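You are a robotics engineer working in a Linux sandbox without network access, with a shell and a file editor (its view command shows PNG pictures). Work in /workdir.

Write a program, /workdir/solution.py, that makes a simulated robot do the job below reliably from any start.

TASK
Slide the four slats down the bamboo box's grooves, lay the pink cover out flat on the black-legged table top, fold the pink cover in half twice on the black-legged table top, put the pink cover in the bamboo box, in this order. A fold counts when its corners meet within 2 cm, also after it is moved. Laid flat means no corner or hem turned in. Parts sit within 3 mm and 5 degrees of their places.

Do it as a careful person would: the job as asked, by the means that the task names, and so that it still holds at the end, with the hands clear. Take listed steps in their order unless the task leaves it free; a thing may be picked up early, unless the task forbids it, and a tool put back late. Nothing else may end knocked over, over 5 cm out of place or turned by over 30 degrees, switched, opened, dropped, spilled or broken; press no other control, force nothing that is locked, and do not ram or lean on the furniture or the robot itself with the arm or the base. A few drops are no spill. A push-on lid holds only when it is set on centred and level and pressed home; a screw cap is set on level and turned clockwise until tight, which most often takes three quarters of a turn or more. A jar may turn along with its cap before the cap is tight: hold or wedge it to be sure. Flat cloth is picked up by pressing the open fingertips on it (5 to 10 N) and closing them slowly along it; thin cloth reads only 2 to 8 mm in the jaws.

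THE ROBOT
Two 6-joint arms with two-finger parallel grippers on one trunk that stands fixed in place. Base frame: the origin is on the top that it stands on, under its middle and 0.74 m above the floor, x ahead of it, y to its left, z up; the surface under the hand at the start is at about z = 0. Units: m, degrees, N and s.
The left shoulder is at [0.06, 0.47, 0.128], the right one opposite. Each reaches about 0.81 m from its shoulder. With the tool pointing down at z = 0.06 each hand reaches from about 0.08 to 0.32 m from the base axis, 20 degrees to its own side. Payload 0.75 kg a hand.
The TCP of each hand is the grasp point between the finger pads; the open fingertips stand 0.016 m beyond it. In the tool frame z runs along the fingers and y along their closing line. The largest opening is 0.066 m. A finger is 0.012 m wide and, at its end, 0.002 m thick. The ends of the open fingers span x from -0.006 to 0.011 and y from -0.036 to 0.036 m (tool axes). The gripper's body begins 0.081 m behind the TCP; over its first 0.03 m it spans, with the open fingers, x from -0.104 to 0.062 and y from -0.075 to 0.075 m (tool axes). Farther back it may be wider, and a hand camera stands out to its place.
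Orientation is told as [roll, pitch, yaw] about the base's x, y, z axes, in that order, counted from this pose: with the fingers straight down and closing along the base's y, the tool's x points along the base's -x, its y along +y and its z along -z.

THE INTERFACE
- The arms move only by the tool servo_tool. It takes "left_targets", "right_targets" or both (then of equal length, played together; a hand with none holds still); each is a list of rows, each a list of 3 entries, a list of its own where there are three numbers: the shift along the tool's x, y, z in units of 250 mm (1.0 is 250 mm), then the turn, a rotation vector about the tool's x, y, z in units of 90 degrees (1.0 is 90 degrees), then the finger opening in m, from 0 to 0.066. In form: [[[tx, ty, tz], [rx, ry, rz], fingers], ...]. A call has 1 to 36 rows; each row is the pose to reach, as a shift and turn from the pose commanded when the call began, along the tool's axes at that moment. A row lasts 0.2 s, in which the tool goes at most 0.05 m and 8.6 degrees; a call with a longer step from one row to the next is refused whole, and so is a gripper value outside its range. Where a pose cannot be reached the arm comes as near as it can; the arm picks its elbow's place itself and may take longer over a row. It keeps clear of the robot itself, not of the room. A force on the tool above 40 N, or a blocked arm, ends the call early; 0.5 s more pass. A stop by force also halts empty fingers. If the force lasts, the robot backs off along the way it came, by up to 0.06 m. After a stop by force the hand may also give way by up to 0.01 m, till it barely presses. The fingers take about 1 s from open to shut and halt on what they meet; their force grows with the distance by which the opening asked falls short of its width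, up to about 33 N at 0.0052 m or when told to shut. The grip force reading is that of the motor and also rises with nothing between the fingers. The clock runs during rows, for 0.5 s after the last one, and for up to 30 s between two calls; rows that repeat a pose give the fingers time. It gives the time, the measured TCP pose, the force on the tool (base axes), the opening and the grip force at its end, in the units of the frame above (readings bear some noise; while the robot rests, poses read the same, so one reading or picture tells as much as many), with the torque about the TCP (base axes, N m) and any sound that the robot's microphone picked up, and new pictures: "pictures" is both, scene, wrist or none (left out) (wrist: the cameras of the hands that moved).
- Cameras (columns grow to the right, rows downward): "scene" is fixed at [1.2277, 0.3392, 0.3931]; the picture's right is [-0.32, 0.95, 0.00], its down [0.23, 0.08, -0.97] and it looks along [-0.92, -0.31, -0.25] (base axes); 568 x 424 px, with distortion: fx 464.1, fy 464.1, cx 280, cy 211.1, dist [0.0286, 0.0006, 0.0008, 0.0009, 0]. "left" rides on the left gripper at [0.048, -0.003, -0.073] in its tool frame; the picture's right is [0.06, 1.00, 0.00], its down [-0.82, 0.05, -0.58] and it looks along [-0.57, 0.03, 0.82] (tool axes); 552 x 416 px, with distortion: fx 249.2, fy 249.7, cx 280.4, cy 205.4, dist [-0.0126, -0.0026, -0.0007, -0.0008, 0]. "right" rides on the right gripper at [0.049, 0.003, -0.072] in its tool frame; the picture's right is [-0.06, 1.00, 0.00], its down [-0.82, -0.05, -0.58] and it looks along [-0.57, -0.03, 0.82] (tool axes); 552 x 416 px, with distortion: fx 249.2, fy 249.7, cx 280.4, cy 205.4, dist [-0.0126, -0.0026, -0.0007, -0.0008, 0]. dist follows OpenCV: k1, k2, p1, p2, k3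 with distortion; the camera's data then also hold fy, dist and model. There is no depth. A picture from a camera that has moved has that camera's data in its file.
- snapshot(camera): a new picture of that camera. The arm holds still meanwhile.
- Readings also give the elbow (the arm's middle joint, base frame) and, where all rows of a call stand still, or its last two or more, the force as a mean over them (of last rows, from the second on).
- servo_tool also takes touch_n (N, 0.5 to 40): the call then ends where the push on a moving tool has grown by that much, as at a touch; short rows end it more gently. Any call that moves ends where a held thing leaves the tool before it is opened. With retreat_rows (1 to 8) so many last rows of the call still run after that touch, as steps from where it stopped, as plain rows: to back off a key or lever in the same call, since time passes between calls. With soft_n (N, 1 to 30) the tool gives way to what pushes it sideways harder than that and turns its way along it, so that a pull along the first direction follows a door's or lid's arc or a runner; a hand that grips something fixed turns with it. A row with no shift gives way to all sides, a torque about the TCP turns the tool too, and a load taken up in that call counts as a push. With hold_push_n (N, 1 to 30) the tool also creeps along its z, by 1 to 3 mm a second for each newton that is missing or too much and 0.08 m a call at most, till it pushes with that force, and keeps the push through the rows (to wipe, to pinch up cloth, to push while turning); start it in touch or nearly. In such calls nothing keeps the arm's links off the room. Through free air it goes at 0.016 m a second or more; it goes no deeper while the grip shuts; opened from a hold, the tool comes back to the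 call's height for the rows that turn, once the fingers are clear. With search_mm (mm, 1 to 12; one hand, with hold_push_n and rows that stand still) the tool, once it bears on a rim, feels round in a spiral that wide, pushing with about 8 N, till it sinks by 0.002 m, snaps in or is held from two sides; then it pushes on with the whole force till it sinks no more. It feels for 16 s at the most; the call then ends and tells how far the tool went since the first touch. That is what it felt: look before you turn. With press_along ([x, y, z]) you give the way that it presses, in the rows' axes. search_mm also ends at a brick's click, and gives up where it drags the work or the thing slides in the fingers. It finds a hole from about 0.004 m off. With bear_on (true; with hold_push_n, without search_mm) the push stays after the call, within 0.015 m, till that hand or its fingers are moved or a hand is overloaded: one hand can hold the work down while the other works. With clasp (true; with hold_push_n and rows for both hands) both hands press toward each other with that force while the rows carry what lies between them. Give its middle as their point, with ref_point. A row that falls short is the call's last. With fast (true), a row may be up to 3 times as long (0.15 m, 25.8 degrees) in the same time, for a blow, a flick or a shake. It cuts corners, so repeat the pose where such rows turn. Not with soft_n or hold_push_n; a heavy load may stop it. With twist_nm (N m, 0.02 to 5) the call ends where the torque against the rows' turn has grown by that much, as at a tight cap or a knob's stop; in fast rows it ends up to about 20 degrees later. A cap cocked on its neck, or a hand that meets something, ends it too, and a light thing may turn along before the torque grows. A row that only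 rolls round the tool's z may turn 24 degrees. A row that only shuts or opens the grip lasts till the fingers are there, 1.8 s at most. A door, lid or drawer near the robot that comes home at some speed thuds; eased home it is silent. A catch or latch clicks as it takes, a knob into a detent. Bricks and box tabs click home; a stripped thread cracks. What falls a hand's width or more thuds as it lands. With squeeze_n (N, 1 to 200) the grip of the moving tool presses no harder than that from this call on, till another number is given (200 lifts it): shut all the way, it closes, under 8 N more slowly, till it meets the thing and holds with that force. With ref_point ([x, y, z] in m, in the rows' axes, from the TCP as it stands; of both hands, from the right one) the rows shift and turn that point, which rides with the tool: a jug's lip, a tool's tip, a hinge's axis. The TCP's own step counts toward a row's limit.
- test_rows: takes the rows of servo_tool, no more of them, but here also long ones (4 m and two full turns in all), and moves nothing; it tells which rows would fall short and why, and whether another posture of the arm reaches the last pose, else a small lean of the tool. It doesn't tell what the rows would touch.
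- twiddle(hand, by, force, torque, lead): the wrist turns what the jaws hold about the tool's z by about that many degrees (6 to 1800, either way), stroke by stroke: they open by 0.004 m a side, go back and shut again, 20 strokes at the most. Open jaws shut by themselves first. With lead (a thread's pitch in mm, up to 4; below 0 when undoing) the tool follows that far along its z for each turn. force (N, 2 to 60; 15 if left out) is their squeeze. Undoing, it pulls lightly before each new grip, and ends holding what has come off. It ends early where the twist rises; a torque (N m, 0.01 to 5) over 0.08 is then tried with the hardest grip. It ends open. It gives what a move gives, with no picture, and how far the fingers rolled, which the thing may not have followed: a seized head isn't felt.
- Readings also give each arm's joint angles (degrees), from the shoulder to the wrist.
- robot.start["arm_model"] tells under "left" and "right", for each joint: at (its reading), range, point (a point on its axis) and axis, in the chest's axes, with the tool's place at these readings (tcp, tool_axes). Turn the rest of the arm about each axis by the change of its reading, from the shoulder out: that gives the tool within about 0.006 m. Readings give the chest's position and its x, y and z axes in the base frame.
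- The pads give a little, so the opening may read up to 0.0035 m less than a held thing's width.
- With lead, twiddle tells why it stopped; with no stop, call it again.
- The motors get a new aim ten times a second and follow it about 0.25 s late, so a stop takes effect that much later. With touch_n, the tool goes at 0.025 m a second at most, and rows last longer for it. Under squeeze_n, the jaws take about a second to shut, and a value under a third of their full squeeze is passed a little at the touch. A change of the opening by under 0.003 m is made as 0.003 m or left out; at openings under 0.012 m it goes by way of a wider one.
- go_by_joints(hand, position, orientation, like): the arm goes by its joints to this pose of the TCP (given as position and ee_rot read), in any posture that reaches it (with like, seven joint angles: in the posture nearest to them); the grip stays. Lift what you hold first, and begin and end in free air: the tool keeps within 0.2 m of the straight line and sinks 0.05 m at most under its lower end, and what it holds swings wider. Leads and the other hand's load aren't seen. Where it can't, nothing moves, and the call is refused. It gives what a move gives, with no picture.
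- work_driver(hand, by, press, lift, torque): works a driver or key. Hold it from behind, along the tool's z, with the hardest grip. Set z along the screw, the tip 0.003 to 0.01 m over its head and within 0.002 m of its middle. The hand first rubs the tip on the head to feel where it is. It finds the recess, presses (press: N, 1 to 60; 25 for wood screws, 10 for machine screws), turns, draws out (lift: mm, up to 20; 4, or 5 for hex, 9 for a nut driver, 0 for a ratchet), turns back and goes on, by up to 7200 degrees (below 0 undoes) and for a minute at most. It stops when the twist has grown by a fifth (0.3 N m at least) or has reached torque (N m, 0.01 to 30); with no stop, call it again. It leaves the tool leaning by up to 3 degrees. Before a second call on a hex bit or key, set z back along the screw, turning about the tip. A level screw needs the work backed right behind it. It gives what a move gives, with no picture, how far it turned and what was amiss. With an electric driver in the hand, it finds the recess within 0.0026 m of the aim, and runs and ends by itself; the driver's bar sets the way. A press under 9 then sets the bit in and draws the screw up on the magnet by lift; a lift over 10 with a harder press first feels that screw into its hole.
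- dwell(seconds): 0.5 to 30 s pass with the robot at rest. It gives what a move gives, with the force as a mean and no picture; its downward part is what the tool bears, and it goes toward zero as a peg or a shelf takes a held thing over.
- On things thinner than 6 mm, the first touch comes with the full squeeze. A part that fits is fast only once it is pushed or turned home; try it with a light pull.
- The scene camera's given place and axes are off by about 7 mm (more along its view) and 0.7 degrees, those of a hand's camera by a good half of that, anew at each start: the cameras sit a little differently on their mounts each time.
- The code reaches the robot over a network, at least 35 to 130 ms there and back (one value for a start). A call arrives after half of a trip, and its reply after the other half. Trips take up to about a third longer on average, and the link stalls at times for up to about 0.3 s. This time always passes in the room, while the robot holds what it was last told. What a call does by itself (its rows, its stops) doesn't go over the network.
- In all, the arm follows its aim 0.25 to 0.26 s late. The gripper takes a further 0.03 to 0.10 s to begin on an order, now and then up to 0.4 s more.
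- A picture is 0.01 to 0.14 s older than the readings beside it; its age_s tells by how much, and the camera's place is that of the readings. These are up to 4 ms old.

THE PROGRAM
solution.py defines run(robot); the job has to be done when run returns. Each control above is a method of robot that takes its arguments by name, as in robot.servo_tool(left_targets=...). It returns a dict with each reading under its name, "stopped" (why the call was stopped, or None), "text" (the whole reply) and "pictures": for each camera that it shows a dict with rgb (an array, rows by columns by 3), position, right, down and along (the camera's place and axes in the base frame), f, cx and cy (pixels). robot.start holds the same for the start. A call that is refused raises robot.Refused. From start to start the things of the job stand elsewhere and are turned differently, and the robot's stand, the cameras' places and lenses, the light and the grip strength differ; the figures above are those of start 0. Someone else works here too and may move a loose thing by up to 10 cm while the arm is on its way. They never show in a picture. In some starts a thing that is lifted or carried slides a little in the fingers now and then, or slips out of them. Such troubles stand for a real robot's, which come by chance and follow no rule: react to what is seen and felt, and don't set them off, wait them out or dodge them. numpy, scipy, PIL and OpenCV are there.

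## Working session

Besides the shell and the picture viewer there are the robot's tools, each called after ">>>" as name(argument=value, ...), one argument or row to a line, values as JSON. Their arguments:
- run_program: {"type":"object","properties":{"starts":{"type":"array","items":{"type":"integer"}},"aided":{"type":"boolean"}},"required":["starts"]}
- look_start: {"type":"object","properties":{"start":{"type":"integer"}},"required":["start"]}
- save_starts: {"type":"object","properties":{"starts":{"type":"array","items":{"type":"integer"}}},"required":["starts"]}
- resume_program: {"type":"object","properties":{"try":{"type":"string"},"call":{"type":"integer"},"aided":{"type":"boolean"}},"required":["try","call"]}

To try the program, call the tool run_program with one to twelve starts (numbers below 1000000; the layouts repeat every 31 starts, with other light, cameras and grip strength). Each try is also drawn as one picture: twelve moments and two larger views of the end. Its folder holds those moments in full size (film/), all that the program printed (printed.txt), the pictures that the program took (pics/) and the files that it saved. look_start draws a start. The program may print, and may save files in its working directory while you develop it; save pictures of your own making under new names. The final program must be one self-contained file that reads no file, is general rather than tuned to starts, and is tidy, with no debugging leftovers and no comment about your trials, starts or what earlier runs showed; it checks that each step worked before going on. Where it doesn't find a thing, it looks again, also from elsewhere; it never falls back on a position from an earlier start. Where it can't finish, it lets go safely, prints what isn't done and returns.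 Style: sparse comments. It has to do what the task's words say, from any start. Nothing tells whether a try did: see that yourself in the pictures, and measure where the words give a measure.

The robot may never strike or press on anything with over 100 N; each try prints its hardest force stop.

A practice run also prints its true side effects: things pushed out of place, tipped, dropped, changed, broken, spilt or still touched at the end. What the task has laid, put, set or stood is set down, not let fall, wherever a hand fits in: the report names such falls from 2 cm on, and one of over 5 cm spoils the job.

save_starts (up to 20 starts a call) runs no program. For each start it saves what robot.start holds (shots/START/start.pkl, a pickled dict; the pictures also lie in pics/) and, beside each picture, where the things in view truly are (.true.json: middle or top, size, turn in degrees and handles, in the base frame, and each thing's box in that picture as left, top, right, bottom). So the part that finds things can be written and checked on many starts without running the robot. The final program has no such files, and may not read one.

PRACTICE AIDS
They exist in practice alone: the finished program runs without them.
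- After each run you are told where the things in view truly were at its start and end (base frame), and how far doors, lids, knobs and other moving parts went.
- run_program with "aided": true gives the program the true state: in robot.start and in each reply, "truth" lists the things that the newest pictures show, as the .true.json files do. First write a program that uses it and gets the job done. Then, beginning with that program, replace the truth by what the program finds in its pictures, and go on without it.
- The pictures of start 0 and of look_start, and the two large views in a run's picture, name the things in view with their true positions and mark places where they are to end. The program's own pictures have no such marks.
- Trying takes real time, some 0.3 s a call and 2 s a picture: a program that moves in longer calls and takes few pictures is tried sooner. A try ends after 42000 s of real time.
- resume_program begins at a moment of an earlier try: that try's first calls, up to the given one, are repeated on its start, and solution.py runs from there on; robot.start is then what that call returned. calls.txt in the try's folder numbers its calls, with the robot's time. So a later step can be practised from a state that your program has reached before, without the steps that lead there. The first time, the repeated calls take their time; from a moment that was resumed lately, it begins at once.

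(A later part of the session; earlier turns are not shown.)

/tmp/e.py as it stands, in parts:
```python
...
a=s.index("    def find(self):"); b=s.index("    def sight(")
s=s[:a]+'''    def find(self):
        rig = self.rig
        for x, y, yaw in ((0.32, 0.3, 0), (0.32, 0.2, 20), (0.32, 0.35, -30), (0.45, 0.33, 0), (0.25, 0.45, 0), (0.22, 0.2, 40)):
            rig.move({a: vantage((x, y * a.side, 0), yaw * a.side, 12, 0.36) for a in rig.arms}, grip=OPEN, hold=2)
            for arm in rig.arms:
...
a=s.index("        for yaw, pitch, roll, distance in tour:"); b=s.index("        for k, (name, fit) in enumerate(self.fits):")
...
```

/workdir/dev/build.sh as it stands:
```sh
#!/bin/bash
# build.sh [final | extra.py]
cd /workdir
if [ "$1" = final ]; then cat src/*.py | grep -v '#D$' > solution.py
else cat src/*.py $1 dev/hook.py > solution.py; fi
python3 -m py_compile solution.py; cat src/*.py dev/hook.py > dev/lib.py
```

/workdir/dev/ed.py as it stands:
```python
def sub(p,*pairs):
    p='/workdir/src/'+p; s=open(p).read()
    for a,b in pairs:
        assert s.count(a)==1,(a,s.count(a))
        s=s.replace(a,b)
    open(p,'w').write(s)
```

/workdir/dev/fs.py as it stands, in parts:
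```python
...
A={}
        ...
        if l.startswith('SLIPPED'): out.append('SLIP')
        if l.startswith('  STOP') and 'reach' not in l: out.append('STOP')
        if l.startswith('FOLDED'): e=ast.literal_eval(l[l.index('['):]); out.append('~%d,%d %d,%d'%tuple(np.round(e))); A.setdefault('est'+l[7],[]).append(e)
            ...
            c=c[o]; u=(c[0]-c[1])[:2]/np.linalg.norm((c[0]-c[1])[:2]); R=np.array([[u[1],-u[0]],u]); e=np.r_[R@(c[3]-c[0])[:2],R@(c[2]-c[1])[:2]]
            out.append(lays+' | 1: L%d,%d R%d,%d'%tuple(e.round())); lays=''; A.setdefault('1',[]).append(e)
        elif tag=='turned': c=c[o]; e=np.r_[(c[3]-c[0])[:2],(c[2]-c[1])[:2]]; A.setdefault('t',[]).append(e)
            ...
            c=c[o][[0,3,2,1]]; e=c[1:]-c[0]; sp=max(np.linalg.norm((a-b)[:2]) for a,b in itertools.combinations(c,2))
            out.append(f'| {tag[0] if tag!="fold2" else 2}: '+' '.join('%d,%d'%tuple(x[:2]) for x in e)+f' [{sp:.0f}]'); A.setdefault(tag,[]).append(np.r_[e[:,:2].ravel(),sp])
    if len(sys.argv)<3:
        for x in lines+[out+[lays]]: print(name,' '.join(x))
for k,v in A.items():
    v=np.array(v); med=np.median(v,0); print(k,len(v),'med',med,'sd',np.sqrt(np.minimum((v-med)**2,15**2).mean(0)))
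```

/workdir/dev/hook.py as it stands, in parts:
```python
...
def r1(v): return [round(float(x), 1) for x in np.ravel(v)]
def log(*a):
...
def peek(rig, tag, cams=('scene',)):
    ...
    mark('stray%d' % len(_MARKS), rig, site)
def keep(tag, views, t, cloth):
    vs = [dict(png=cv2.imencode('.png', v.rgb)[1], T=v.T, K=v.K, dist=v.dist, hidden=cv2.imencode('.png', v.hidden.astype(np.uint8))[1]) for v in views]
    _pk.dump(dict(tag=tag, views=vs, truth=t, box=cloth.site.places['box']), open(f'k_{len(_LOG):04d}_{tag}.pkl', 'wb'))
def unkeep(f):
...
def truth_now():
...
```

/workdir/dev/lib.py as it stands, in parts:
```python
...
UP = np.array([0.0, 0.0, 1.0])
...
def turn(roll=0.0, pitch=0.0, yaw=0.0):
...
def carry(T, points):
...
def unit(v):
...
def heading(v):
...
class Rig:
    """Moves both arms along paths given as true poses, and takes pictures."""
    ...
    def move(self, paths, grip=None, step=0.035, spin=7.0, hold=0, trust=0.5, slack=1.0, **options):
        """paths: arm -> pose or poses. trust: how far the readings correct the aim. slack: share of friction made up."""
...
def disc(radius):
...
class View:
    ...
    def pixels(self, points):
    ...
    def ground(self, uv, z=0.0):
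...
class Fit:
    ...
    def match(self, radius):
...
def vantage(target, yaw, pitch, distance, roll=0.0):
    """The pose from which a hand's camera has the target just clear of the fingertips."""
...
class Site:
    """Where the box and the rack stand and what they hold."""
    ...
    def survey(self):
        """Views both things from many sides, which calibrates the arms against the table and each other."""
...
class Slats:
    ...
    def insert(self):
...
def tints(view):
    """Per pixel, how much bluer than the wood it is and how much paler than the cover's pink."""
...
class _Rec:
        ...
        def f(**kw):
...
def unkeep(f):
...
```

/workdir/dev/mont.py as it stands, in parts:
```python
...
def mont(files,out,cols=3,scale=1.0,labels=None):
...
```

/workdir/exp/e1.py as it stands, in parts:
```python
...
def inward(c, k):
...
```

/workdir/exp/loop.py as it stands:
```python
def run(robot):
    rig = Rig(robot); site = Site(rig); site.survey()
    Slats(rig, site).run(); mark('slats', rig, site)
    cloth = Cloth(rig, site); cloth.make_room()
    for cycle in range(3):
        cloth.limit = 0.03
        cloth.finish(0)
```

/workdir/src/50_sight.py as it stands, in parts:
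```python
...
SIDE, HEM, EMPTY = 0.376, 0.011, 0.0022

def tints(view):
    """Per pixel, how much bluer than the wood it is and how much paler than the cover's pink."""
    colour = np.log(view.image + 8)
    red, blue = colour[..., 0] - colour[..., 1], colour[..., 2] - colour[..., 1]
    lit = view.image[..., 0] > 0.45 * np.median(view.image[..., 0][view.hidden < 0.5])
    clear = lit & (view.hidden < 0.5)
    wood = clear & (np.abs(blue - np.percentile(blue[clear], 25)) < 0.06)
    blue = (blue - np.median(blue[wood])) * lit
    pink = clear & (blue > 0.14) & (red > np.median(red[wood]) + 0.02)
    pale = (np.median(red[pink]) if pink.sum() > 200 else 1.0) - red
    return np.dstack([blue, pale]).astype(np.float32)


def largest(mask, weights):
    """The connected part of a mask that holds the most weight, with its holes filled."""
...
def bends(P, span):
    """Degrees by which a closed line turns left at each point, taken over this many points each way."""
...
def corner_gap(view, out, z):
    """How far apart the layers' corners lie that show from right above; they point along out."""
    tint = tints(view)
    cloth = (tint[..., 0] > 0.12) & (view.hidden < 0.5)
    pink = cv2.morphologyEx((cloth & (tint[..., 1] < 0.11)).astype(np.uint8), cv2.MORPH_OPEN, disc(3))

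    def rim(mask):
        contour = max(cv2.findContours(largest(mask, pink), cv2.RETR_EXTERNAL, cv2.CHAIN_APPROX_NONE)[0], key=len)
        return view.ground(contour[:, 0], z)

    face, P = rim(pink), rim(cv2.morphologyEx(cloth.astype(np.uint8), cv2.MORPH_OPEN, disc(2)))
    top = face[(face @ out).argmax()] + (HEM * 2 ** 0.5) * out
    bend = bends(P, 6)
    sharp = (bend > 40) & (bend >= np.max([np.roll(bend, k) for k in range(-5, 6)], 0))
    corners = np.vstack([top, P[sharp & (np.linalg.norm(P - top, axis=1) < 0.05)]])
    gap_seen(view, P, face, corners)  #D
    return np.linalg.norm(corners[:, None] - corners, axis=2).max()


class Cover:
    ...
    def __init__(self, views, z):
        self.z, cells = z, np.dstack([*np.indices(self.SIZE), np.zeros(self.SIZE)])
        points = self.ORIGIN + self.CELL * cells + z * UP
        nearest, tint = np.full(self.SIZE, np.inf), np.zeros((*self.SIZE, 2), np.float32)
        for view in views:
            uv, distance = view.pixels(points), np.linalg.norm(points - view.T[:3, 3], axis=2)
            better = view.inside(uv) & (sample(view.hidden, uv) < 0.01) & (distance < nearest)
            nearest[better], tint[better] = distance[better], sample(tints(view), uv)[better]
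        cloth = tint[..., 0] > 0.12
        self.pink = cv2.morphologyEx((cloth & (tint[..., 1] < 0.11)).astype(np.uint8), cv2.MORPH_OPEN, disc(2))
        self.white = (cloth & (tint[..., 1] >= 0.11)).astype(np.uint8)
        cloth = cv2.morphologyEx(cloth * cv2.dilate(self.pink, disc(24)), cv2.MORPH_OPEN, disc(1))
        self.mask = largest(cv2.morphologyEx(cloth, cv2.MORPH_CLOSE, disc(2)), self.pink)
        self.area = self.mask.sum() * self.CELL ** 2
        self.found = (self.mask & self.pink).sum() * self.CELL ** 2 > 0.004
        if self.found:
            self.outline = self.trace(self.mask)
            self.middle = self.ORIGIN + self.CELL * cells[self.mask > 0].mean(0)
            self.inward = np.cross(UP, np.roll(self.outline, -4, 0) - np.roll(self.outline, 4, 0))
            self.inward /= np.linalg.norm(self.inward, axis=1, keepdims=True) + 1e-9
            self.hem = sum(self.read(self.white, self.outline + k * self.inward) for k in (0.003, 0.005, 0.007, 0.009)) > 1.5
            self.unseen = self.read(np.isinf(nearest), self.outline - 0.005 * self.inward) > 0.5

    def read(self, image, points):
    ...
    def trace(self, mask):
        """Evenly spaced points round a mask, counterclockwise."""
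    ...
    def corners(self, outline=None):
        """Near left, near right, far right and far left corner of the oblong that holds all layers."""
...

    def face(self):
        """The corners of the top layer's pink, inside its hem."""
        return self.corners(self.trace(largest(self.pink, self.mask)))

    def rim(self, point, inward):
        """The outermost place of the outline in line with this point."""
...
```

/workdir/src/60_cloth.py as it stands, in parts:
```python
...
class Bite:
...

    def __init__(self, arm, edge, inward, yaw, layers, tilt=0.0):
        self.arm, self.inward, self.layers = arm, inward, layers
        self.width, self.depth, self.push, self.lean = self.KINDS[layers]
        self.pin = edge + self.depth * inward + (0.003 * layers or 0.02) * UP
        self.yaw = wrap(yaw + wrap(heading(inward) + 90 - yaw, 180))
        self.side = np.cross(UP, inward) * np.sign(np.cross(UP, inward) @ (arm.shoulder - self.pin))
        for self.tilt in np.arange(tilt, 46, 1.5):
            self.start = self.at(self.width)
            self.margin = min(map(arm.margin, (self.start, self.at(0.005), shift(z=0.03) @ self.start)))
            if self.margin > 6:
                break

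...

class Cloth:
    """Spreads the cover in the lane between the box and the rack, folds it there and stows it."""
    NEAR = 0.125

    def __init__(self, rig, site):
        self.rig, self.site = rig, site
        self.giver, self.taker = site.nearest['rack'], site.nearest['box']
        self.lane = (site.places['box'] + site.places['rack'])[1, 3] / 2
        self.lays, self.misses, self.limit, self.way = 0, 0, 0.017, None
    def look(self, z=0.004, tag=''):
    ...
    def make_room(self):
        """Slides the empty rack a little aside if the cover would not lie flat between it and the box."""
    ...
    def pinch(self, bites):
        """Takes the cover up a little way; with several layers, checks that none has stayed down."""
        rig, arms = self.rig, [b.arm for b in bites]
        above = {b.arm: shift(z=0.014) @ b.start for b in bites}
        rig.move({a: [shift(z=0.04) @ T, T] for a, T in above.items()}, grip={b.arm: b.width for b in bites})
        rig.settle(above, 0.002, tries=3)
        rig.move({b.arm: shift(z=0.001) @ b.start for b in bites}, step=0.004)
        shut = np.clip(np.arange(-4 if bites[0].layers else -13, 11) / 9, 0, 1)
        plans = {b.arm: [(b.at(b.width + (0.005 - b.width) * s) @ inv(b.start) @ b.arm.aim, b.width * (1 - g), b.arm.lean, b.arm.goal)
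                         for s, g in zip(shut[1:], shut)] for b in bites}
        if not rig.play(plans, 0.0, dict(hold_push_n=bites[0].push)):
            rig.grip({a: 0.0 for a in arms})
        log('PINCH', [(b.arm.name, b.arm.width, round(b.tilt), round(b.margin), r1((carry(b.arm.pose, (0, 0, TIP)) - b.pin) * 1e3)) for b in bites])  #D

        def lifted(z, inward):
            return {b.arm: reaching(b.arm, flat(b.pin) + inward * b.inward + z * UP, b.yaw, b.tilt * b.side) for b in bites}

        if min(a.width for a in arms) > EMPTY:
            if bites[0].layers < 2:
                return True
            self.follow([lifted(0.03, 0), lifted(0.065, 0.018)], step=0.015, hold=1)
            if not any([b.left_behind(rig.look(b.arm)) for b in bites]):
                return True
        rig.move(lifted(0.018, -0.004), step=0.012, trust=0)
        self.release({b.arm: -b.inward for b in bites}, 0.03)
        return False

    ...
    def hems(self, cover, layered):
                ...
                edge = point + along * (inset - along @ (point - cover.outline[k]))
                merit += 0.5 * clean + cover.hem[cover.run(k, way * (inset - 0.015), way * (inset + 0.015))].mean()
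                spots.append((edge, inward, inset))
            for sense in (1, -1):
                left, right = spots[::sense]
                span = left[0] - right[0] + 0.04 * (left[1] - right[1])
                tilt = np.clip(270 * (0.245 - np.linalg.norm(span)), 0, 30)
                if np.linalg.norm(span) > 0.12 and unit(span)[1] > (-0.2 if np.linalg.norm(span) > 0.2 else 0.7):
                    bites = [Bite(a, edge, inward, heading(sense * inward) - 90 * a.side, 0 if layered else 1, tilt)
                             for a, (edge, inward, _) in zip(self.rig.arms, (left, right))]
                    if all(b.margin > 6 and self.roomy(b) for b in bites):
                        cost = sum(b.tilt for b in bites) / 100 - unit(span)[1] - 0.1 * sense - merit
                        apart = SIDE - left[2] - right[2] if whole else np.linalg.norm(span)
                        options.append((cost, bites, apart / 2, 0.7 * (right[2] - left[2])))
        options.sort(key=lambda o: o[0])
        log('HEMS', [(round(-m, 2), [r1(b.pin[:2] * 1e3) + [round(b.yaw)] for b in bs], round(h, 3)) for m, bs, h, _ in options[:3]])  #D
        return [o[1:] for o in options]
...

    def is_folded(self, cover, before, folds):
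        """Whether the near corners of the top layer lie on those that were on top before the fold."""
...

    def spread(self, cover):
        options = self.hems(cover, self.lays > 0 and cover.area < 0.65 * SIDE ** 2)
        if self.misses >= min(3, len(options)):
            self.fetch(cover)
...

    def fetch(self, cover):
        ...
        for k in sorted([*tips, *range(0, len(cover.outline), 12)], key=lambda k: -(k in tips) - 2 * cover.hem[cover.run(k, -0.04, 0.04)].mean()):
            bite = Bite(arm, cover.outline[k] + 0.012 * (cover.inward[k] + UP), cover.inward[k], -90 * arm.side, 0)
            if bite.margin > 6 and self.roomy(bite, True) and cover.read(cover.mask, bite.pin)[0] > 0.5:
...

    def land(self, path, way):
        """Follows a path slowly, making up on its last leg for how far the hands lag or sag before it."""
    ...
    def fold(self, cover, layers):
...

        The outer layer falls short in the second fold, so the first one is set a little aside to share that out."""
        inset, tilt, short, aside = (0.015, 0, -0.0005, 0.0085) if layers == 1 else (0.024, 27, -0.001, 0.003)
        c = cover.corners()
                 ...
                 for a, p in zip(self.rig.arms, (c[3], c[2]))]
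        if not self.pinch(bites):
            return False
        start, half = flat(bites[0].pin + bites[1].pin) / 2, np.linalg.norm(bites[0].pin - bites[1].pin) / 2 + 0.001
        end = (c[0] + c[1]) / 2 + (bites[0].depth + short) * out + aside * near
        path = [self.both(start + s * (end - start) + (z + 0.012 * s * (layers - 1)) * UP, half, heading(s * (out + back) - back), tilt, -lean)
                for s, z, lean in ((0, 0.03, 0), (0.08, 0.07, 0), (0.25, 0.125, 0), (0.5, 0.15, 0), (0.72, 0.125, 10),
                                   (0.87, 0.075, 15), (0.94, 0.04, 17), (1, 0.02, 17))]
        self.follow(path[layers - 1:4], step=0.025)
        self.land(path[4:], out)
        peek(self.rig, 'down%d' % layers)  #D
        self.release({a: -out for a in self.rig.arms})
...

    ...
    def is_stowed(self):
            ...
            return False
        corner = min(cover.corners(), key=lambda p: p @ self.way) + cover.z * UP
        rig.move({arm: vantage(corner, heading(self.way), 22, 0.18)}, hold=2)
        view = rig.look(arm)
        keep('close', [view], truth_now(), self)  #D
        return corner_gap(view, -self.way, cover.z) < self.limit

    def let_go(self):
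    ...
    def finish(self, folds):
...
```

```bash
cd /workdir && python3 - <<'E'
import glob,re,ast,numpy as np,sys
sys.path.insert(0,'dev'); from mont import mont
rows=[];ims=[]
for d in sorted(glob.glob('runs/051*')):
    ls=[l.replace('np.float64','') for l in open(d+'/dbg.txt')]; T={}; cyc=0
    f1=sorted(glob.glob(d+'/d_*top_fold1.png'),key=lambda f:int(f.split('d_')[1].split('_')[0])); fl=sorted(glob.glob(d+'/d_*top_flat*.png'),key=lambda f:int(f.split('d_')[1].split('_')[0])); nf=0
    for l in ls:
        if l.startswith('PINCH'): P=ast.literal_eval(l[6:])
        if l.startswith('DOWN'): D=ast.literal_eval(l[5:])
        m=re.match(r'TRUE (\S+) (\[\[.*\]\])',l)
        if not m: continue
        k=re.sub(r'flat\d+','flat',m[1]); T[k]=np.array(ast.literal_eval(m[2])); nf+=k=='flat'
        if k=='fold1':
            c=T['flat']; mm=c.mean(0); o=np.argsort([(np.degrees(np.arctan2(*(p-mm)[1::-1]))-90)%360 for p in c]); f,dn,a=c[o],T['down1'][o],T['fold1'][o]
            yaw=np.degrees(np.arctan2(*(f[3]+f[2]-f[0]-f[1])[1::-1]))
            print(d[-2:],cyc,''.join(map(str,o)),'far',f[2,:2],'yaw %3.0f'%yaw,'Lmv',(a[0]-f[0])[0],'Rmv',(a[1]-f[1])[0],'down',(dn[3]-f[0])[[0,2]],(dn[2]-f[1])[[0,2]],'fin',(a[3]-a[0])[0],(a[2]-a[1])[0],'w',[round(p[1]*1e3,1) for p in P],'t',[p[2] for p in P])
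            if (a[2]-a[1])[0]<-15 or (a[3]-a[0])[0]>11: ims+=[fl[nf-1],f1[cyc]]
            cyc+=1
mont(ims[:10],'/tmp/a.png',5,0.8,[f.split('start')[1][:2] for f in ims[:10]])
E
```

```text
21 0 0123 far [ 513 -232] yaw   2 Lmv -3 Rmv 0 down [28 10] [23 43] fin 1 -8 w [4.2, 2.7] t [0, 0]
21 1 0321 far [ 527 -233] yaw   1 Lmv -1 Rmv 3 down [23 38] [25 42] fin 6 -3 w [3.8, 2.9] t [0, 0]
21 2 0321 far [ 528 -233] yaw   1 Lmv 1 Rmv 6 down [21 40] [28 32] fin 1 -1 w [3.2, 6.3] t [0, 0]
21 3 0123 far [ 518 -234] yaw   1 Lmv -1 Rmv 9 down [28  7] [27 37] fin 1 -8 w [4.2, 3.6] t [0, 0]
22 0 0123 far [ 502 -218] yaw   1 Lmv -1 Rmv 3 down [30 12] [24 40] fin 2 -6 w [4.2, 2.6] t [0, 0]
22 1 0123 far [ 528 -237] yaw  -1 Lmv -7 Rmv 5 down [32 13] [33 20] fin 7 -2 w [5.1, 3.5] t [0, 0]
22 2 2301 far [ 511 -230] yaw  -1 Lmv -1 Rmv 7 down [25 30] [26 33] fin 7 -3 w [6.6, 3.9] t [0, 0]
22 3 2103 far [ 511 -228] yaw   1 Lmv -2 Rmv 7 down [24 35] [30 18] fin 3 -9 w [2.6, 4.0] t [0, 0]
22 4 0123 far [ 513 -249] yaw   1 Lmv 1 Rmv 8 down [25 39] [27 31] fin 3 -2 w [3.2, 3.0] t [0, 0]
23 0 0123 far [ 499 -224] yaw   1 Lmv 0 Rmv 1 down [33 19] [23 44] fin 3 -5 w [4.0, 4.8] t [0, 0]
23 1 3012 far [ 528 -207] yaw  -1 Lmv 0 Rmv 1 down [28 32] [33 18] fin 8 -1 w [3.7, 5.1] t [0, 0]
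23 2 2301 far [ 513 -227] yaw  -0 Lmv 2 Rmv 16 down [25 37] [26 28] fin 3 -17 w [7.5, 3.7] t [0, 0]
23 3 2301 far [ 517 -234] yaw  -3 Lmv 3 Rmv -1 down [34 19] [29 19] fin 1 -4 w [4.6, 4.0] t [2, 0]
24 0 3210 far [ 517 -236] yaw  -2 Lmv -2 Rmv 8 down [33 19] [28 34] fin 4 -8 w [3.8, 5.9] t [0, 0]
24 1 0123 far [ 519 -235] yaw   0 Lmv 3 Rmv 13 down [28 10] [28 25] fin -3 -24 w [3.5, 4.6] t [0, 0]
24 2 1032 far [ 519 -232] yaw   1 Lmv 4 Rmv 6 down [26 25] [34 19] fin -1 -3 w [6.3, 3.5] t [0, 0]
24 3 0321 far [ 513 -240] yaw  -1 Lmv 1 Rmv 2 down [28 32] [27 26] fin 9 3 w [6.3, 7.0] t [0, 0]
25 0 0123 far [ 505 -223] yaw   2 Lmv -1 Rmv 3 down [33 10] [32 17] fin 2 -6 w [4.2, 3.8] t [0, 0]
25 1 3012 far [ 517 -231] yaw   0 Lmv 1 Rmv 6 down [30 29] [25 37] fin 9 -3 w [6.8, 3.0] t [0, 0]
25 2 2301 far [ 523 -221] yaw   0 Lmv -2 Rmv 2 down [30 23] [33 18] fin 2 -2 w [4.6, 3.8] t [0, 0]
26 0 0123 far [ 511 -212] yaw   2 Lmv -2 Rmv 5 down [30  7] [30 20] fin 2 -6 w [3.9, 3.4] t [0, 0]
26 1 2301 far [ 507 -224] yaw  -2 Lmv 0 Rmv 2 down [26 36] [33 21] fin 3 -7 w [3.9, 6.2] t [0, 0]
26 2 0321 far [ 520 -218] yaw  -1 Lmv 1 Rmv 1 down [29 29] [32 20] fin 17 7 w [2.8, 3.6] t [3, 0]
26 3 3012 far [ 522 -196] yaw   4 Lmv -1 Rmv 7 down [28 29] [29 21] fin 11 -10 w [4.5, 3.9] t [0, 0]
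27 0 0123 far [ 493 -219] yaw  -1 Lmv 0 Rmv 5 down [33 15] [25 44] fin 3 -6 w [3.8, 3.8] t [0, 0]
27 1 2301 far [ 518 -237] yaw  -0 Lmv 3 Rmv 12 down [27 33] [25 31] fin 2 -25 w [3.4, 4.6] t [0, 0]
27 2 1032 far [ 515 -231] yaw  -1 Lmv 3 Rmv 11 down [30 33] [25 38] fin 4 -11 w [2.7, 6.1] t [0, 0]
27 3 3012 far [ 512 -231] yaw  -0 Lmv 1 Rmv 7 down [28 32] [21 30] fin 11 -7 w [3.4, 3.0] t [0, 0]
27 4 0123 far [ 518 -213] yaw   5 Lmv -1 Rmv 2 down [33 18] [27 27] fin 5 3 w [3.8, 3.4] t [0, 0]
28 0 0123 far [ 509 -219] yaw   2 Lmv -3 Rmv 4 down [28  6] [34 17] fin 1 -2 w [4.0, 4.0] t [0, 0]
28 1 0123 far [ 518 -236] yaw  -1 Lmv 2 Rmv 6 down [29 30] [26 37] fin 6 -5 w [5.7, 2.7] t [0, 0]
28 2 3210 far [ 516 -231] yaw  -1 Lmv 2 Rmv 7 down [29 33] [27 32] fin 4 -6 w [2.5, 3.2] t [0, 0]
```

View /tmp/a.png

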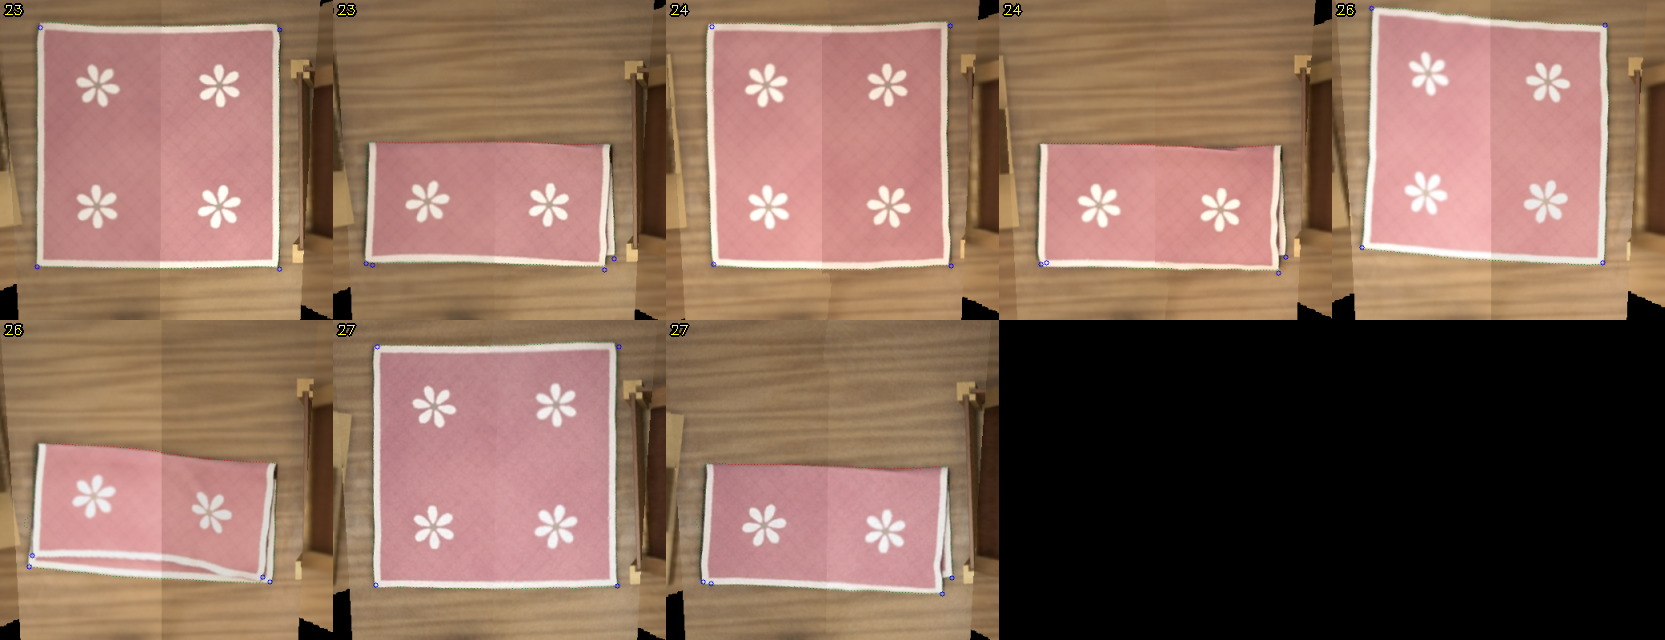

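```bash
cd /workdir && cat > dev/sd.py <<'E'
import glob,re,ast,numpy as np,sys
np.set_printoptions(precision=1,suppress=True,linewidth=200)
X=[];Y=[];Z=[];names=[]
for d in sorted(x for p in sys.argv[1].split(',') for x in glob.glob(f'runs/{p}*')):
    T={}
    for l in open(d+'/dbg.txt'):
        l=l.replace('np.float64','')
        if l.startswith('PINCH'): P=ast.literal_eval(l[6:])
        m=re.match(r'TRUE (\S+) (\[\[.*\]\])',l)
        if not m: continue
        k=re.sub(r'flat\d+','flat',m[1]); T[k]=np.array(ast.literal_eval(m[2]),float)
        if k=='flat': c=T[k]; mm=c.mean(0); o=np.argsort([(np.degrees(np.arctan2(*(p-mm)[1::-1]))-90)%360 for p in c])[[0,3,2,1]]
        if k=='end':
            a,h,b=T['fold2'][o],T['shang'][o],T['end'][o]
            if np.ptp(a[:,0])>60: continue
            R=np.array([[1,1],[-1,1]])/2**.5
            f=lambda c:((c-c.mean(0))[:,:2]@R.T)
            X.append(f(a).ravel()); Y.append((f(b)-f(a)).ravel()); Z.append(np.r_[(h-h.mean(0))[:,2],(b[:,2]-8-a[:,2]),P[0][1]*1e3]); names.append(d[5:8]+d.split('start')[1])
X,Y,Z=map(np.array,(X,Y,Z))
if len(sys.argv)>2:
    for n,x,y,z in zip(names,X,Y,Z): print(n,x.round().astype(int),y.round().astype(int),z.round().astype(int))
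print('columns: (inward, leftward) of l1..l4'); print('before',X.mean(0),X.std(0)); print('change',Y.mean(0),Y.std(0)); print('after',(X+Y).mean(0),(X+Y).std(0))
np.set_printoptions(precision=2); print(np.corrcoef(np.c_[Y,X,Z].T)[:8,8:])
E
python3 dev/sd.py 048,051
```

```text
columns: (inward, leftward) of l1..l4
before [ 2.9 -4.4  0.8  4.3 -5.7  3.6  2.  -3.5] [2.3 2.3 2.8 3.3 2.1 3.2 2.9 3.6]
change [ 0.3  0.4 -1.9  1.5  1.3  0.1  0.3 -2. ] [2.9 2.7 1.5 2.  1.7 1.4 1.8 1.8]
after [ 3.1 -4.  -1.1  5.8 -4.4  3.7  2.3 -5.5] [3.3 3.4 2.9 3.6 1.7 3.  2.9 3.7]
[[-0.22 -0.03 -0.31 -0.06  0.23 -0.05  0.3   0.11 -0.17  0.06  0.36 -0.43 -0.11 -0.15  0.01 -0.1  -0.04]
 [ 0.09 -0.1  -0.12 -0.21 -0.12  0.15  0.14  0.13  0.12 -0.11 -0.15  0.22 -0.15  0.24 -0.13 -0.08 -0.11]
 [-0.07  0.39 -0.19  0.2   0.29 -0.24  0.02 -0.23 -0.32  0.06  0.07  0.05  0.07 -0.32 -0.24 -0.26  0.14]
 [-0.11 -0.11 -0.11 -0.11  0.31  0.14 -0.03  0.05 -0.21 -0.03  0.26 -0.2  -0.08 -0.22  0.12  0.12  0.02]
 [ 0.41  0.01  0.27  0.09 -0.6  -0.03 -0.16 -0.06  0.39  0.15 -0.58  0.45  0.06  0.11 -0.11  0.04  0.04]
 [-0.17  0.11  0.15  0.39  0.15 -0.37 -0.11 -0.1   0.02 -0.09  0.1  -0.08  0.28 -0.13  0.12  0.09  0.08]
 [ 0.02 -0.29  0.38 -0.15 -0.04  0.3  -0.35  0.06  0.17 -0.29 -0.07  0.22  0.06  0.4   0.29  0.34 -0.1 ]
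 [ 0.12  0.19  0.2   0.15 -0.27 -0.1  -0.1  -0.17  0.03  0.26 -0.13 -0.06  0.11 -0.02 -0.03 -0.07  0.08]]
```

```bash
cd /workdir && cat > dev/so.py <<'E'
import glob,re,ast,numpy as np,sys,itertools
from scipy.optimize import minimize
np.set_printoptions(precision=1,suppress=True,linewidth=200)
G={}
for p in sys.argv[1].split(','):
  for d in sorted(glob.glob(f'runs/{p}*')):
    T={}; n=0
    for l in open(d+'/dbg.txt'):
        m=re.match(r'TRUE (\S+) (\[\[.*\]\])',l)
        if not m: continue
        k=re.sub(r'flat\d+','flat',m[1]); T[k]=np.array(ast.literal_eval(m[2]),float)
        if k=='flat': c=T[k]; mm=c.mean(0); o=np.argsort([(np.degrees(np.arctan2(*(q-mm)[1::-1]))-90)%360 for q in c])[[0,3,2,1]]
        if k=='end':
            b=T['end'][o]; n+=1
            if np.ptp(b[:,0])<60: G.setdefault((p,n>1),[]).append((b[1:]-b[0])[:,:2].ravel())
res=[]
for k,v in G.items(): v=np.array(v); print(k,len(v),v.mean(0),v.std(0)); res.append((k[1],v-v.mean(0)))
rng=np.random.default_rng(0)
for name,R in (('first',np.vstack([r for k,r in res if not k])),('all',np.vstack([r for k,r in res]))):
    S=rng.multivariate_normal(np.zeros(6),np.cov(R.T)*1.1,20000)
    def fail(m,soft=True):
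        P=np.c_[np.zeros((len(S),2)),S+m].reshape(-1,4,2); D=np.array([np.linalg.norm(P[:,i]-P[:,j],axis=1) for i,j in itertools.combinations(range(4),2)])
        return (1/(1+np.exp((20-D.max(0))*2))).mean() if soft else ((D>20).mean(1)*100,(D.max(0)>20).mean()*100)
    for total in (22,17,12):
        m=lambda p:np.array([-p[0],0,p[1]-(total-p[0]),0,p[1],0])
        r=minimize(lambda p:fail(m(p)),[8,1],method='Nelder-Mead'); print(name,total,m(r.x),*fail(m(r.x),False))
E
python3 dev/so.py 048,051
```

```text
('048', False) 12 [-11.4   5.2  -9.2  -2.    1.1  -4.2] [2.6 4.5 3.8 4.7 5.1 7.7]
('051', False) 8 [ -8.8   1.1 -12.5  -1.4   0.4  -3.5] [3.8 3.2 3.8 2.3 4.2 3.6]
('051', True) 21 [ -9.5   4.3 -11.1   2.    0.    0.6] [5.3 6.7 4.6 6.  5.1 5.9]
first 22 [-11.5   0.  -11.6   0.   -1.2   0. ] [1.3 2.9 0.6 0.1 4.8 1.7] 10.2
first 17 [-9.   0.  -9.4  0.  -1.5  0. ] [0.3 0.8 0.7 0.1 1.8 0.4] 3.58
first 12 [-6.3  0.  -7.2  0.  -1.5  0. ] [0.  0.1 0.7 0.1 0.9 0.1] 1.685
all 22 [-10.4   0.  -11.2   0.    0.5   0. ] [4.2 4.3 0.4 0.  5.5 3.1] 14.430000000000001
all 17 [-7.7  0.  -8.9  0.   0.5  0. ] [1.3 1.4 0.4 0.  2.2 0.9] 5.4350000000000005
all 12 [-4.9  0.  -6.5  0.   0.6  0. ] [0.4 0.4 0.4 0.  1.1 0.2] 2.255
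```

```bash
cd /workdir && grep -h "^FOLDED 2" runs/051*/dbg.txt | awk '{print $3}' | sort | tr '\n' ' '; echo; grep -h "^INBOX" runs/051*/dbg.txt | awk '{print $NF}' | sort | tr '\n' ' '; cat > dev/cg.py <<'E'
import sys,glob,numpy as np,cv2,itertools
sys.path.insert(0,'dev'); import lib; from lib import *
fs=sorted(f for p in sys.argv[1].split(',') for f in glob.glob(f'runs/{p}*/k_*close*.pkl'))
ims=[]
for f in fs[::2][:16]:
    d=unkeep(f); v=d['views'][0]; u=v.pixels(d['truth'].mean(0)); t=tints(v)
    crop=lambda a:cv2.resize(cv2.getRectSubPix(np.ascontiguousarray(a),(110,110),(float(u[0]),float(u[1]+15))),None,fx=2,fy=2,interpolation=cv2.INTER_NEAREST)
    g=lambda a:np.dstack([np.clip(a,0,255).astype(np.uint8)]*3)
    ims.append(np.hstack([crop(np.clip(v.rgb[...,::-1]*1.6,0,255).astype(np.uint8)),crop(g(t[...,0]*500+60))]))
cv2.imwrite('/tmp/a.png',np.vstack([np.hstack(ims[i:i+4]) for i in range(0,len(ims)-3,4)]))
E
python3 dev/cg.py 051
```

```text
1.078 1.084 1.091 1.092 1.094 1.094 1.095 1.096 1.097 1.097 1.099 1.102 1.106 1.11 1.11 1.111 1.111 1.113 1.114 1.114 1.115 1.115 1.117 1.12 1.122 1.124 1.124 1.125 1.133 1.137 1.14 1.146 
0.979 0.983 0.983 0.983 0.984 0.985 0.989 0.993 0.997 1.003 1.004 1.005 1.007 1.009 1.01 1.011 1.014 1.015 1.017 1.017 1.025 1.03 1.031 1.033 1.034 1.035 1.038 1.042 1.05 1.349 1.495 
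```

View /tmp/a.png

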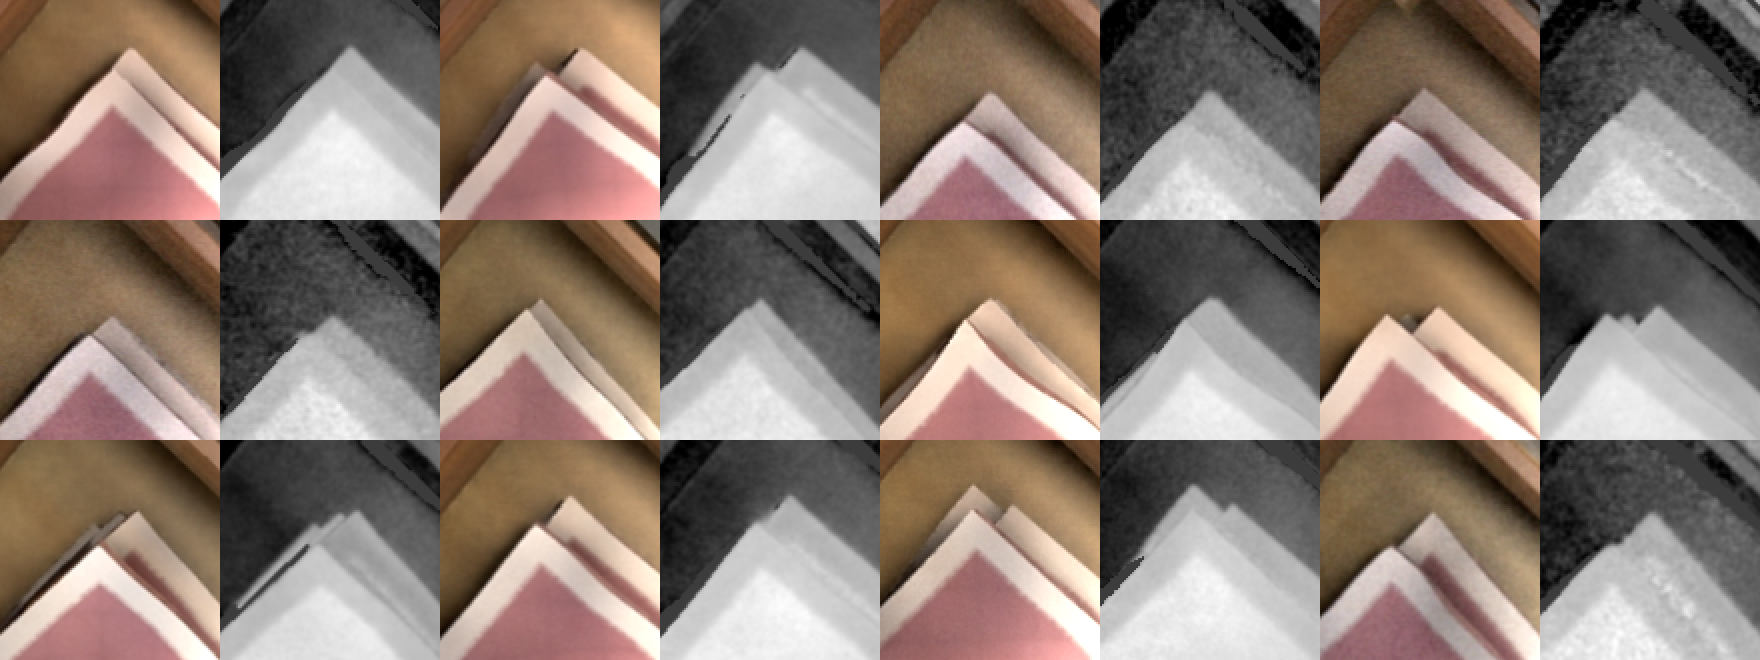

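```bash
cd /workdir && python3 - <<'E'
import sys; sys.path.insert(0,'dev')
from ed import sub
sub('50_sight.py',
("def tints(view):","def tints(view, dark=0.45):"),
("> 0.45 * np.median(view.image","> dark * np.median(view.image"),
('''    tint = tints(view)
    cloth = (tint[..., 0] > 0.12) & (view.hidden < 0.5)
''','''    tint = cv2.GaussianBlur(tints(view, 0.2), (0, 0), 0.7)
    cloth = (tint[..., 0] > 0.14) & (view.hidden < 0.5)
'''),
("rim(cv2.morphologyEx(cloth.astype(np.uint8), cv2.MORPH_OPEN, disc(2)))","rim(cv2.morphologyEx(cloth.astype(np.uint8), cv2.MORPH_OPEN, disc(1)))"),
('''    bend = bends(P, 6)
    sharp = (bend > 40) & (bend >= np.max([np.roll(bend, k) for k in range(-5, 6)], 0))
''','''    bend, chord = bends(P, 5), np.roll(P, -5, 0) - np.roll(P, 5, 0)
    sharp = (bend > 45) & (bend >= np.max([np.roll(bend, k) for k in range(-4, 5)], 0))
    sharp &= np.abs(chord @ out) < 0.5 * np.linalg.norm(chord, axis=1)
'''))
E
dev/build.sh exp/loop.py; cat > dev/cg.py <<'E'
import sys,glob,numpy as np,cv2,itertools
sys.path.insert(0,'dev'); import lib; from lib import *
fs=sorted(f for p in sys.argv[1].split(',') for f in glob.glob(f'runs/{p}*/k_*close*.pkl'))
ims=[];out=[]
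for f in fs:
    d=unkeep(f); v=d['views'][0]; t=d['truth']; o=d.get('out',unit([-1,-1,0])); z=d.get('z',0.026)
    if len(sys.argv)>2 and d['tag']!=sys.argv[2]: continue
    c=v.ground(np.array([[280,290.]]),z)[0]; t=t[np.linalg.norm((t-c)[:,:2],axis=1)<0.07]
    if len(t)<2: continue
    lib.truth_now=lambda:t
    g=corner_gap(v,o,z)*1e3; sp=lambda t:np.linalg.norm((t[:,None]-t)[...,:2],axis=2).max()*1e3
    a,b=[carry(turn(yaw=s),o) for s in(45,-45)]
    vis=[p for p in t if p[2]==t[:,2].max() or not any((q-p)@a>-0.002 and (q-p)@b>-0.002 and q[2]>p[2] for q in t)]
    out.append((round(g),round(sp(np.array(vis))),round(sp(t))))
    if abs(out[-1][0]-out[-1][2])>3: im=lib._GAPIM.copy(); cv2.putText(im,str(out[-1]),(2,14),0,0.5,(255,255,255)); ims.append(im)
print(sorted(out)); e=np.array(out); print('est-vis',(e[:,0]-e[:,1]).mean(),(e[:,0]-e[:,1]).std())
ims=ims[:24]; ims+=[ims[0]*0]*(-len(ims)%8)
cv2.imwrite('/tmp/a.png',np.vstack([np.hstack(ims[i:i+8]) for i in range(0,len(ims),8)]))
E
python3 dev/cg.py 051
```

```text
[]Traceback (most recent call last):
  File "/workdir/dev/cg.py", line 16, in <module>
    print(sorted(out)); e=np.array(out); print('est-vis',(e[:,0]-e[:,1]).mean(),(e[:,0]-e[:,1]).std())
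                                                          ~^^^^^
IndexError: too many indices for array: array is 1-dimensional, but 2 were indexed
```

View /tmp/a.png

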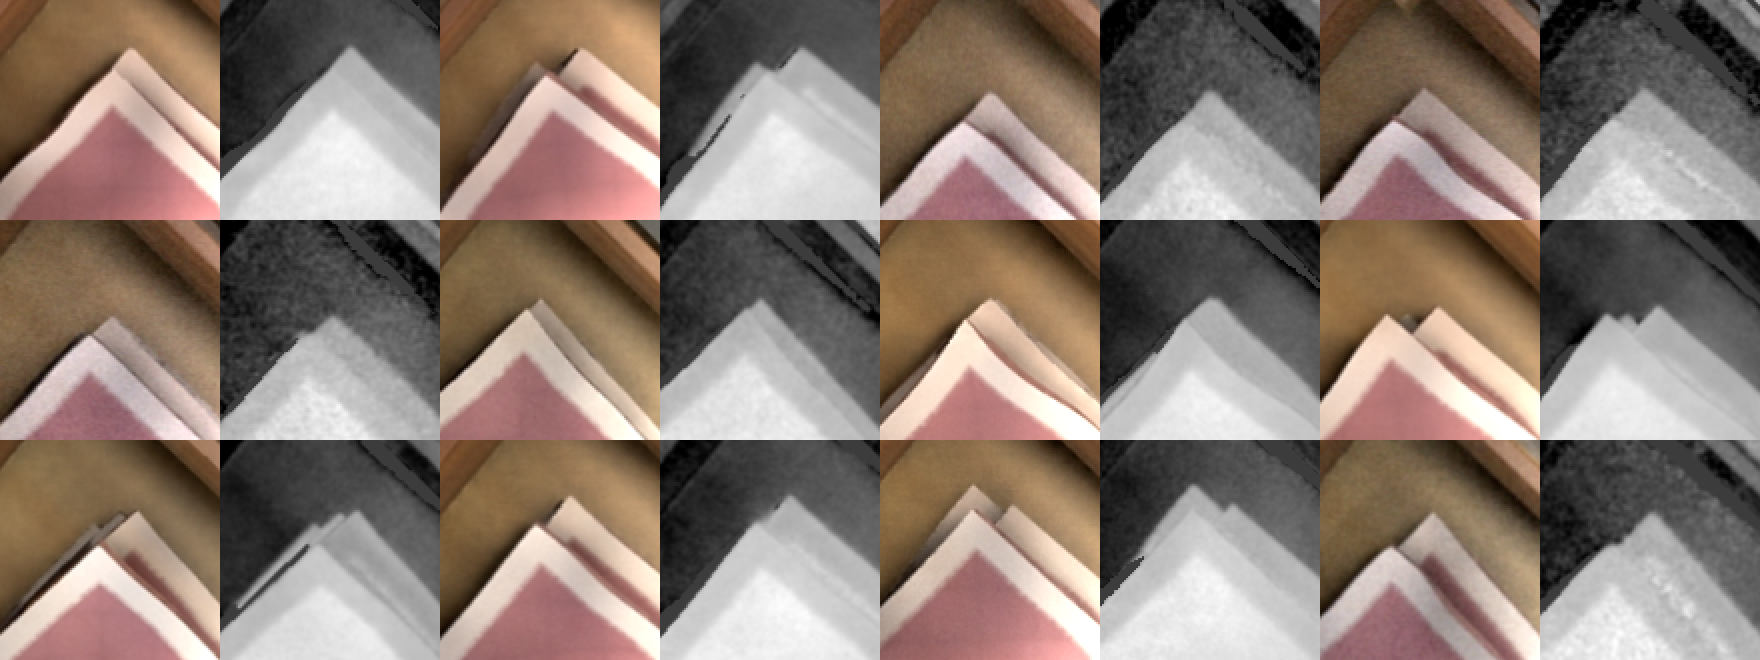

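```bash
cd /workdir && sed -i 's/c=v.ground(np.array(\[\[280,290.\]\]),z)\[0\]/c=v.T[:3,3]/' dev/cg.py && python3 dev/cg.py 051
```

```text
[(9, 6, 15), (10, 7, 11), (11, 9, 16), (11, 13, 14), (12, 10, 10), (13, 10, 15), (13, 13, 13), (14, 11, 18), (14, 12, 12), (14, 13, 13), (14, 13, 14), (14, 19, 19), (15, 12, 12), (15, 13, 13), (15, 13, 18), (15, 14, 14), (15, 14, 14), (15, 14, 18), (16, 13, 22), (16, 15, 15), (16, 16, 24), (17, 17, 17), (17, 17, 22), (18, 13, 13), (18, 16, 21), (18, 19, 19), (19, 17, 17), (20, 17, 19), (22, 22, 22)]
est-vis 1.3103448275862069 1.8773320812160272
```

View /tmp/a.png

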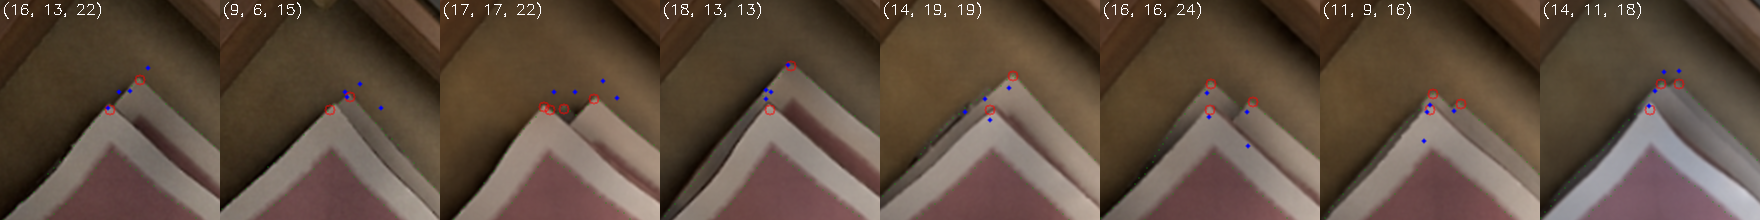

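```bash
cd /workdir && python3 - <<'E'
import sys; sys.path.insert(0,'dev')
from ed import sub
sub('50_sight.py',("(HEM * 2 ** 0.5) * out","1.55 * HEM * out"),
('''    def face(self):''','''    def is_oblong(self):
        c = self.corners()
        return self.area > 0.9 * np.cross(c[2] - c[0], c[3] - c[1])[2] / 2

    def face(self):'''))
sub('60_cloth.py',
("def __init__(self, arm, edge, inward, yaw, layers, tilt=0.0):","def __init__(self, arm, edge, inward, yaw, layers, tilt=0.0, wider=0.0):"),
("self.lean = self.KINDS[layers]","self.lean = np.add(self.KINDS[layers], (wider, wider, 0, 0)).tolist()"),
("0 if layered else 1, tilt)","0 if layered else 1, tilt, 0.003 * self.misses)"),
("cover.inward[k], -90 * arm.side, 0)","cover.inward[k], -90 * arm.side, 0, wider=0.02)"),
("self.lays > 0 and cover.area < 0.65 * SIDE ** 2)","cover.area < 0.65 * SIDE ** 2 and self.lays > 0 and (cover.is_oblong() or self.lays % 3 == 0))"),
("[lifted(0.03, 0), lifted(0.065, 0.018)]","[lifted(0.03, 0.006), lifted(0.065, 0.03)]"),
("((0, 0.03, 0), (0.08, 0.07, 0), (0.25, 0.125, 0), (0.5, 0.15, 0)","((0.025, 0.03, 0), (0.125, 0.07, 0), (0.29, 0.12, 0), (0.5, 0.142, 0)"),
("(0.015, 0, -0.0005, 0.0085) if layers == 1 else (0.024, 27, -0.001, 0.003)","(0.015, 0, 0.0, 0.0065) if layers == 1 else (0.024, 27, 0.003, 0.003)"),
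("* UP, half, heading(","* UP, half - SLACK[0] * (layers == 1) * s * s, heading("),
('''        if not self.pinch(bites):
            return False
        start, half''','''        if not self.pinch(bites):
            return False
        peek(self.rig, 'bit%d' % layers)  #D
        start, half'''),
("        self.land(path[4:], out)\n","        peek(self.rig, 'apex%d' % layers)  #D\n        self.land(path[4:], out)\n"),
("class Cloth:","SLACK = [0.0]\n\n\nclass Cloth:"),
('''        corner = min(cover.corners(), key=lambda p: p @ self.way) + cover.z * UP
        rig.move({arm: vantage(corner, heading(self.way), 22, 0.18)}, hold=2)
        view = rig.look(arm)
        keep('close', [view], truth_now(), self)  #D
        return corner_gap(view, -self.way, cover.z) < self.limit
''','''        return self.corners_meet(cover, {arm: (cover.corners() @ self.way).argmin()})
'''))
s=open('src/60_cloth.py').read()
a=s.index('    def is_folded'); b=s.index('    def spread(self')
s=s[:a]+'''    def corners_meet(self, cover, watched):
        """Each hand's camera looks straight down on one corner of the folded cover."""
        c, gaps = cover.corners(), []
        self.rig.move({a: vantage(c[watched[a]] + cover.z * UP, -90 * a.side, 22, 0.18) if a in watched else a.rest
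                       for a in self.rig.arms}, hold=2)
        for arm, k in watched.items():
            view, out = self.rig.look(arm), unit(unit(c[k] - c[k - 1]) + unit(c[k] - c[k - 3]))
            keep('close%d' % (cover.z * 1e3), [view], truth_now(), self, out=out, z=cover.z)  #D
            gaps.append(corner_gap(view, out, cover.z))
        return max(gaps) < self.limit

    def is_folded(self, cover, before, folds):
        """Whether the top layer is whole, and its near corners lie on those that were on top before."""
        misses, share = (cover.face() - before.face())[:2], cover.top.sum() * cover.CELL ** 2 * 2 ** folds / SIDE ** 2
        log('FOLDED', folds, round(cover.area * 2 ** folds / SIDE ** 2, 3), round(share, 3), r1(misses[:, :2] * 1e3))  #D
        return (share > 0.7 and cover.area * 2 ** folds < 1.2 * SIDE ** 2 and np.linalg.norm(misses, axis=1).max() < self.limit
                and self.corners_meet(cover, {a: k for k, a in enumerate(self.rig.arms) if k >= folds - 1}))

'''+s[b:]
open('src/60_cloth.py','w').write(s)
sub('50_sight.py',("self.trace(largest(self.pink, self.mask))","self.trace(self.top)"),
("            self.outline = self.trace(self.mask)\n","            self.outline, self.top = self.trace(self.mask), largest(self.pink, self.mask)\n"))
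h=open('dev/hook.py').read()
h=h.replace("def keep(tag, views, t, cloth):","def keep(tag, views, t, cloth, **more):").replace("box=cloth.site.places['box']), open","box=cloth.site.places['box'], **more), open")
open('dev/hook.py','w').write(h)
E
cat > exp/loop2.py <<'E'
def run(robot):
    rig = Rig(robot); site = Site(rig); site.survey()
    cloth = Cloth(rig, site); cloth.make_room()
    k0 = int(abs(robot.start['left_position'][0]) * 1e4)
    def stow(cover): return True
    cloth.stow = stow; cloth.is_stowed = lambda: True
    for cycle in range(4):
        cloth.limit = 0.03; SLACK[0] = (0, 0.004, 0.008)[(k0 + cycle) % 3]; log('VARIANT', SLACK[0])
        cloth.finish(0)
E
python3 - <<'E'
s=open('/workdir/dev/fs.py').read()
s=s.replace("if l.startswith('  STOP') and 'reach' not in l:","if l.startswith('VARIANT'): var=l.split()[1]\n        if l.startswith('  STOP') and 'passed its limit' in l:").replace("lays=''\n    for l","lays=''; var=''\n    for l")
s=s.replace("out.append(lays+' | 1:","out.append(var+' '+lays+' | 1:").replace("A.setdefault('1',[])","A.setdefault('1 '+var,[])").replace("A.setdefault(tag,[])","A.setdefault(tag+' '+var,[])").replace("for k,v in A.items():","for k,v in sorted(A.items()):")
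open('/workdir/dev/fs.py','w').write(s)
E
dev/build.sh exp/loop2.py
```

```text
(no output)
```

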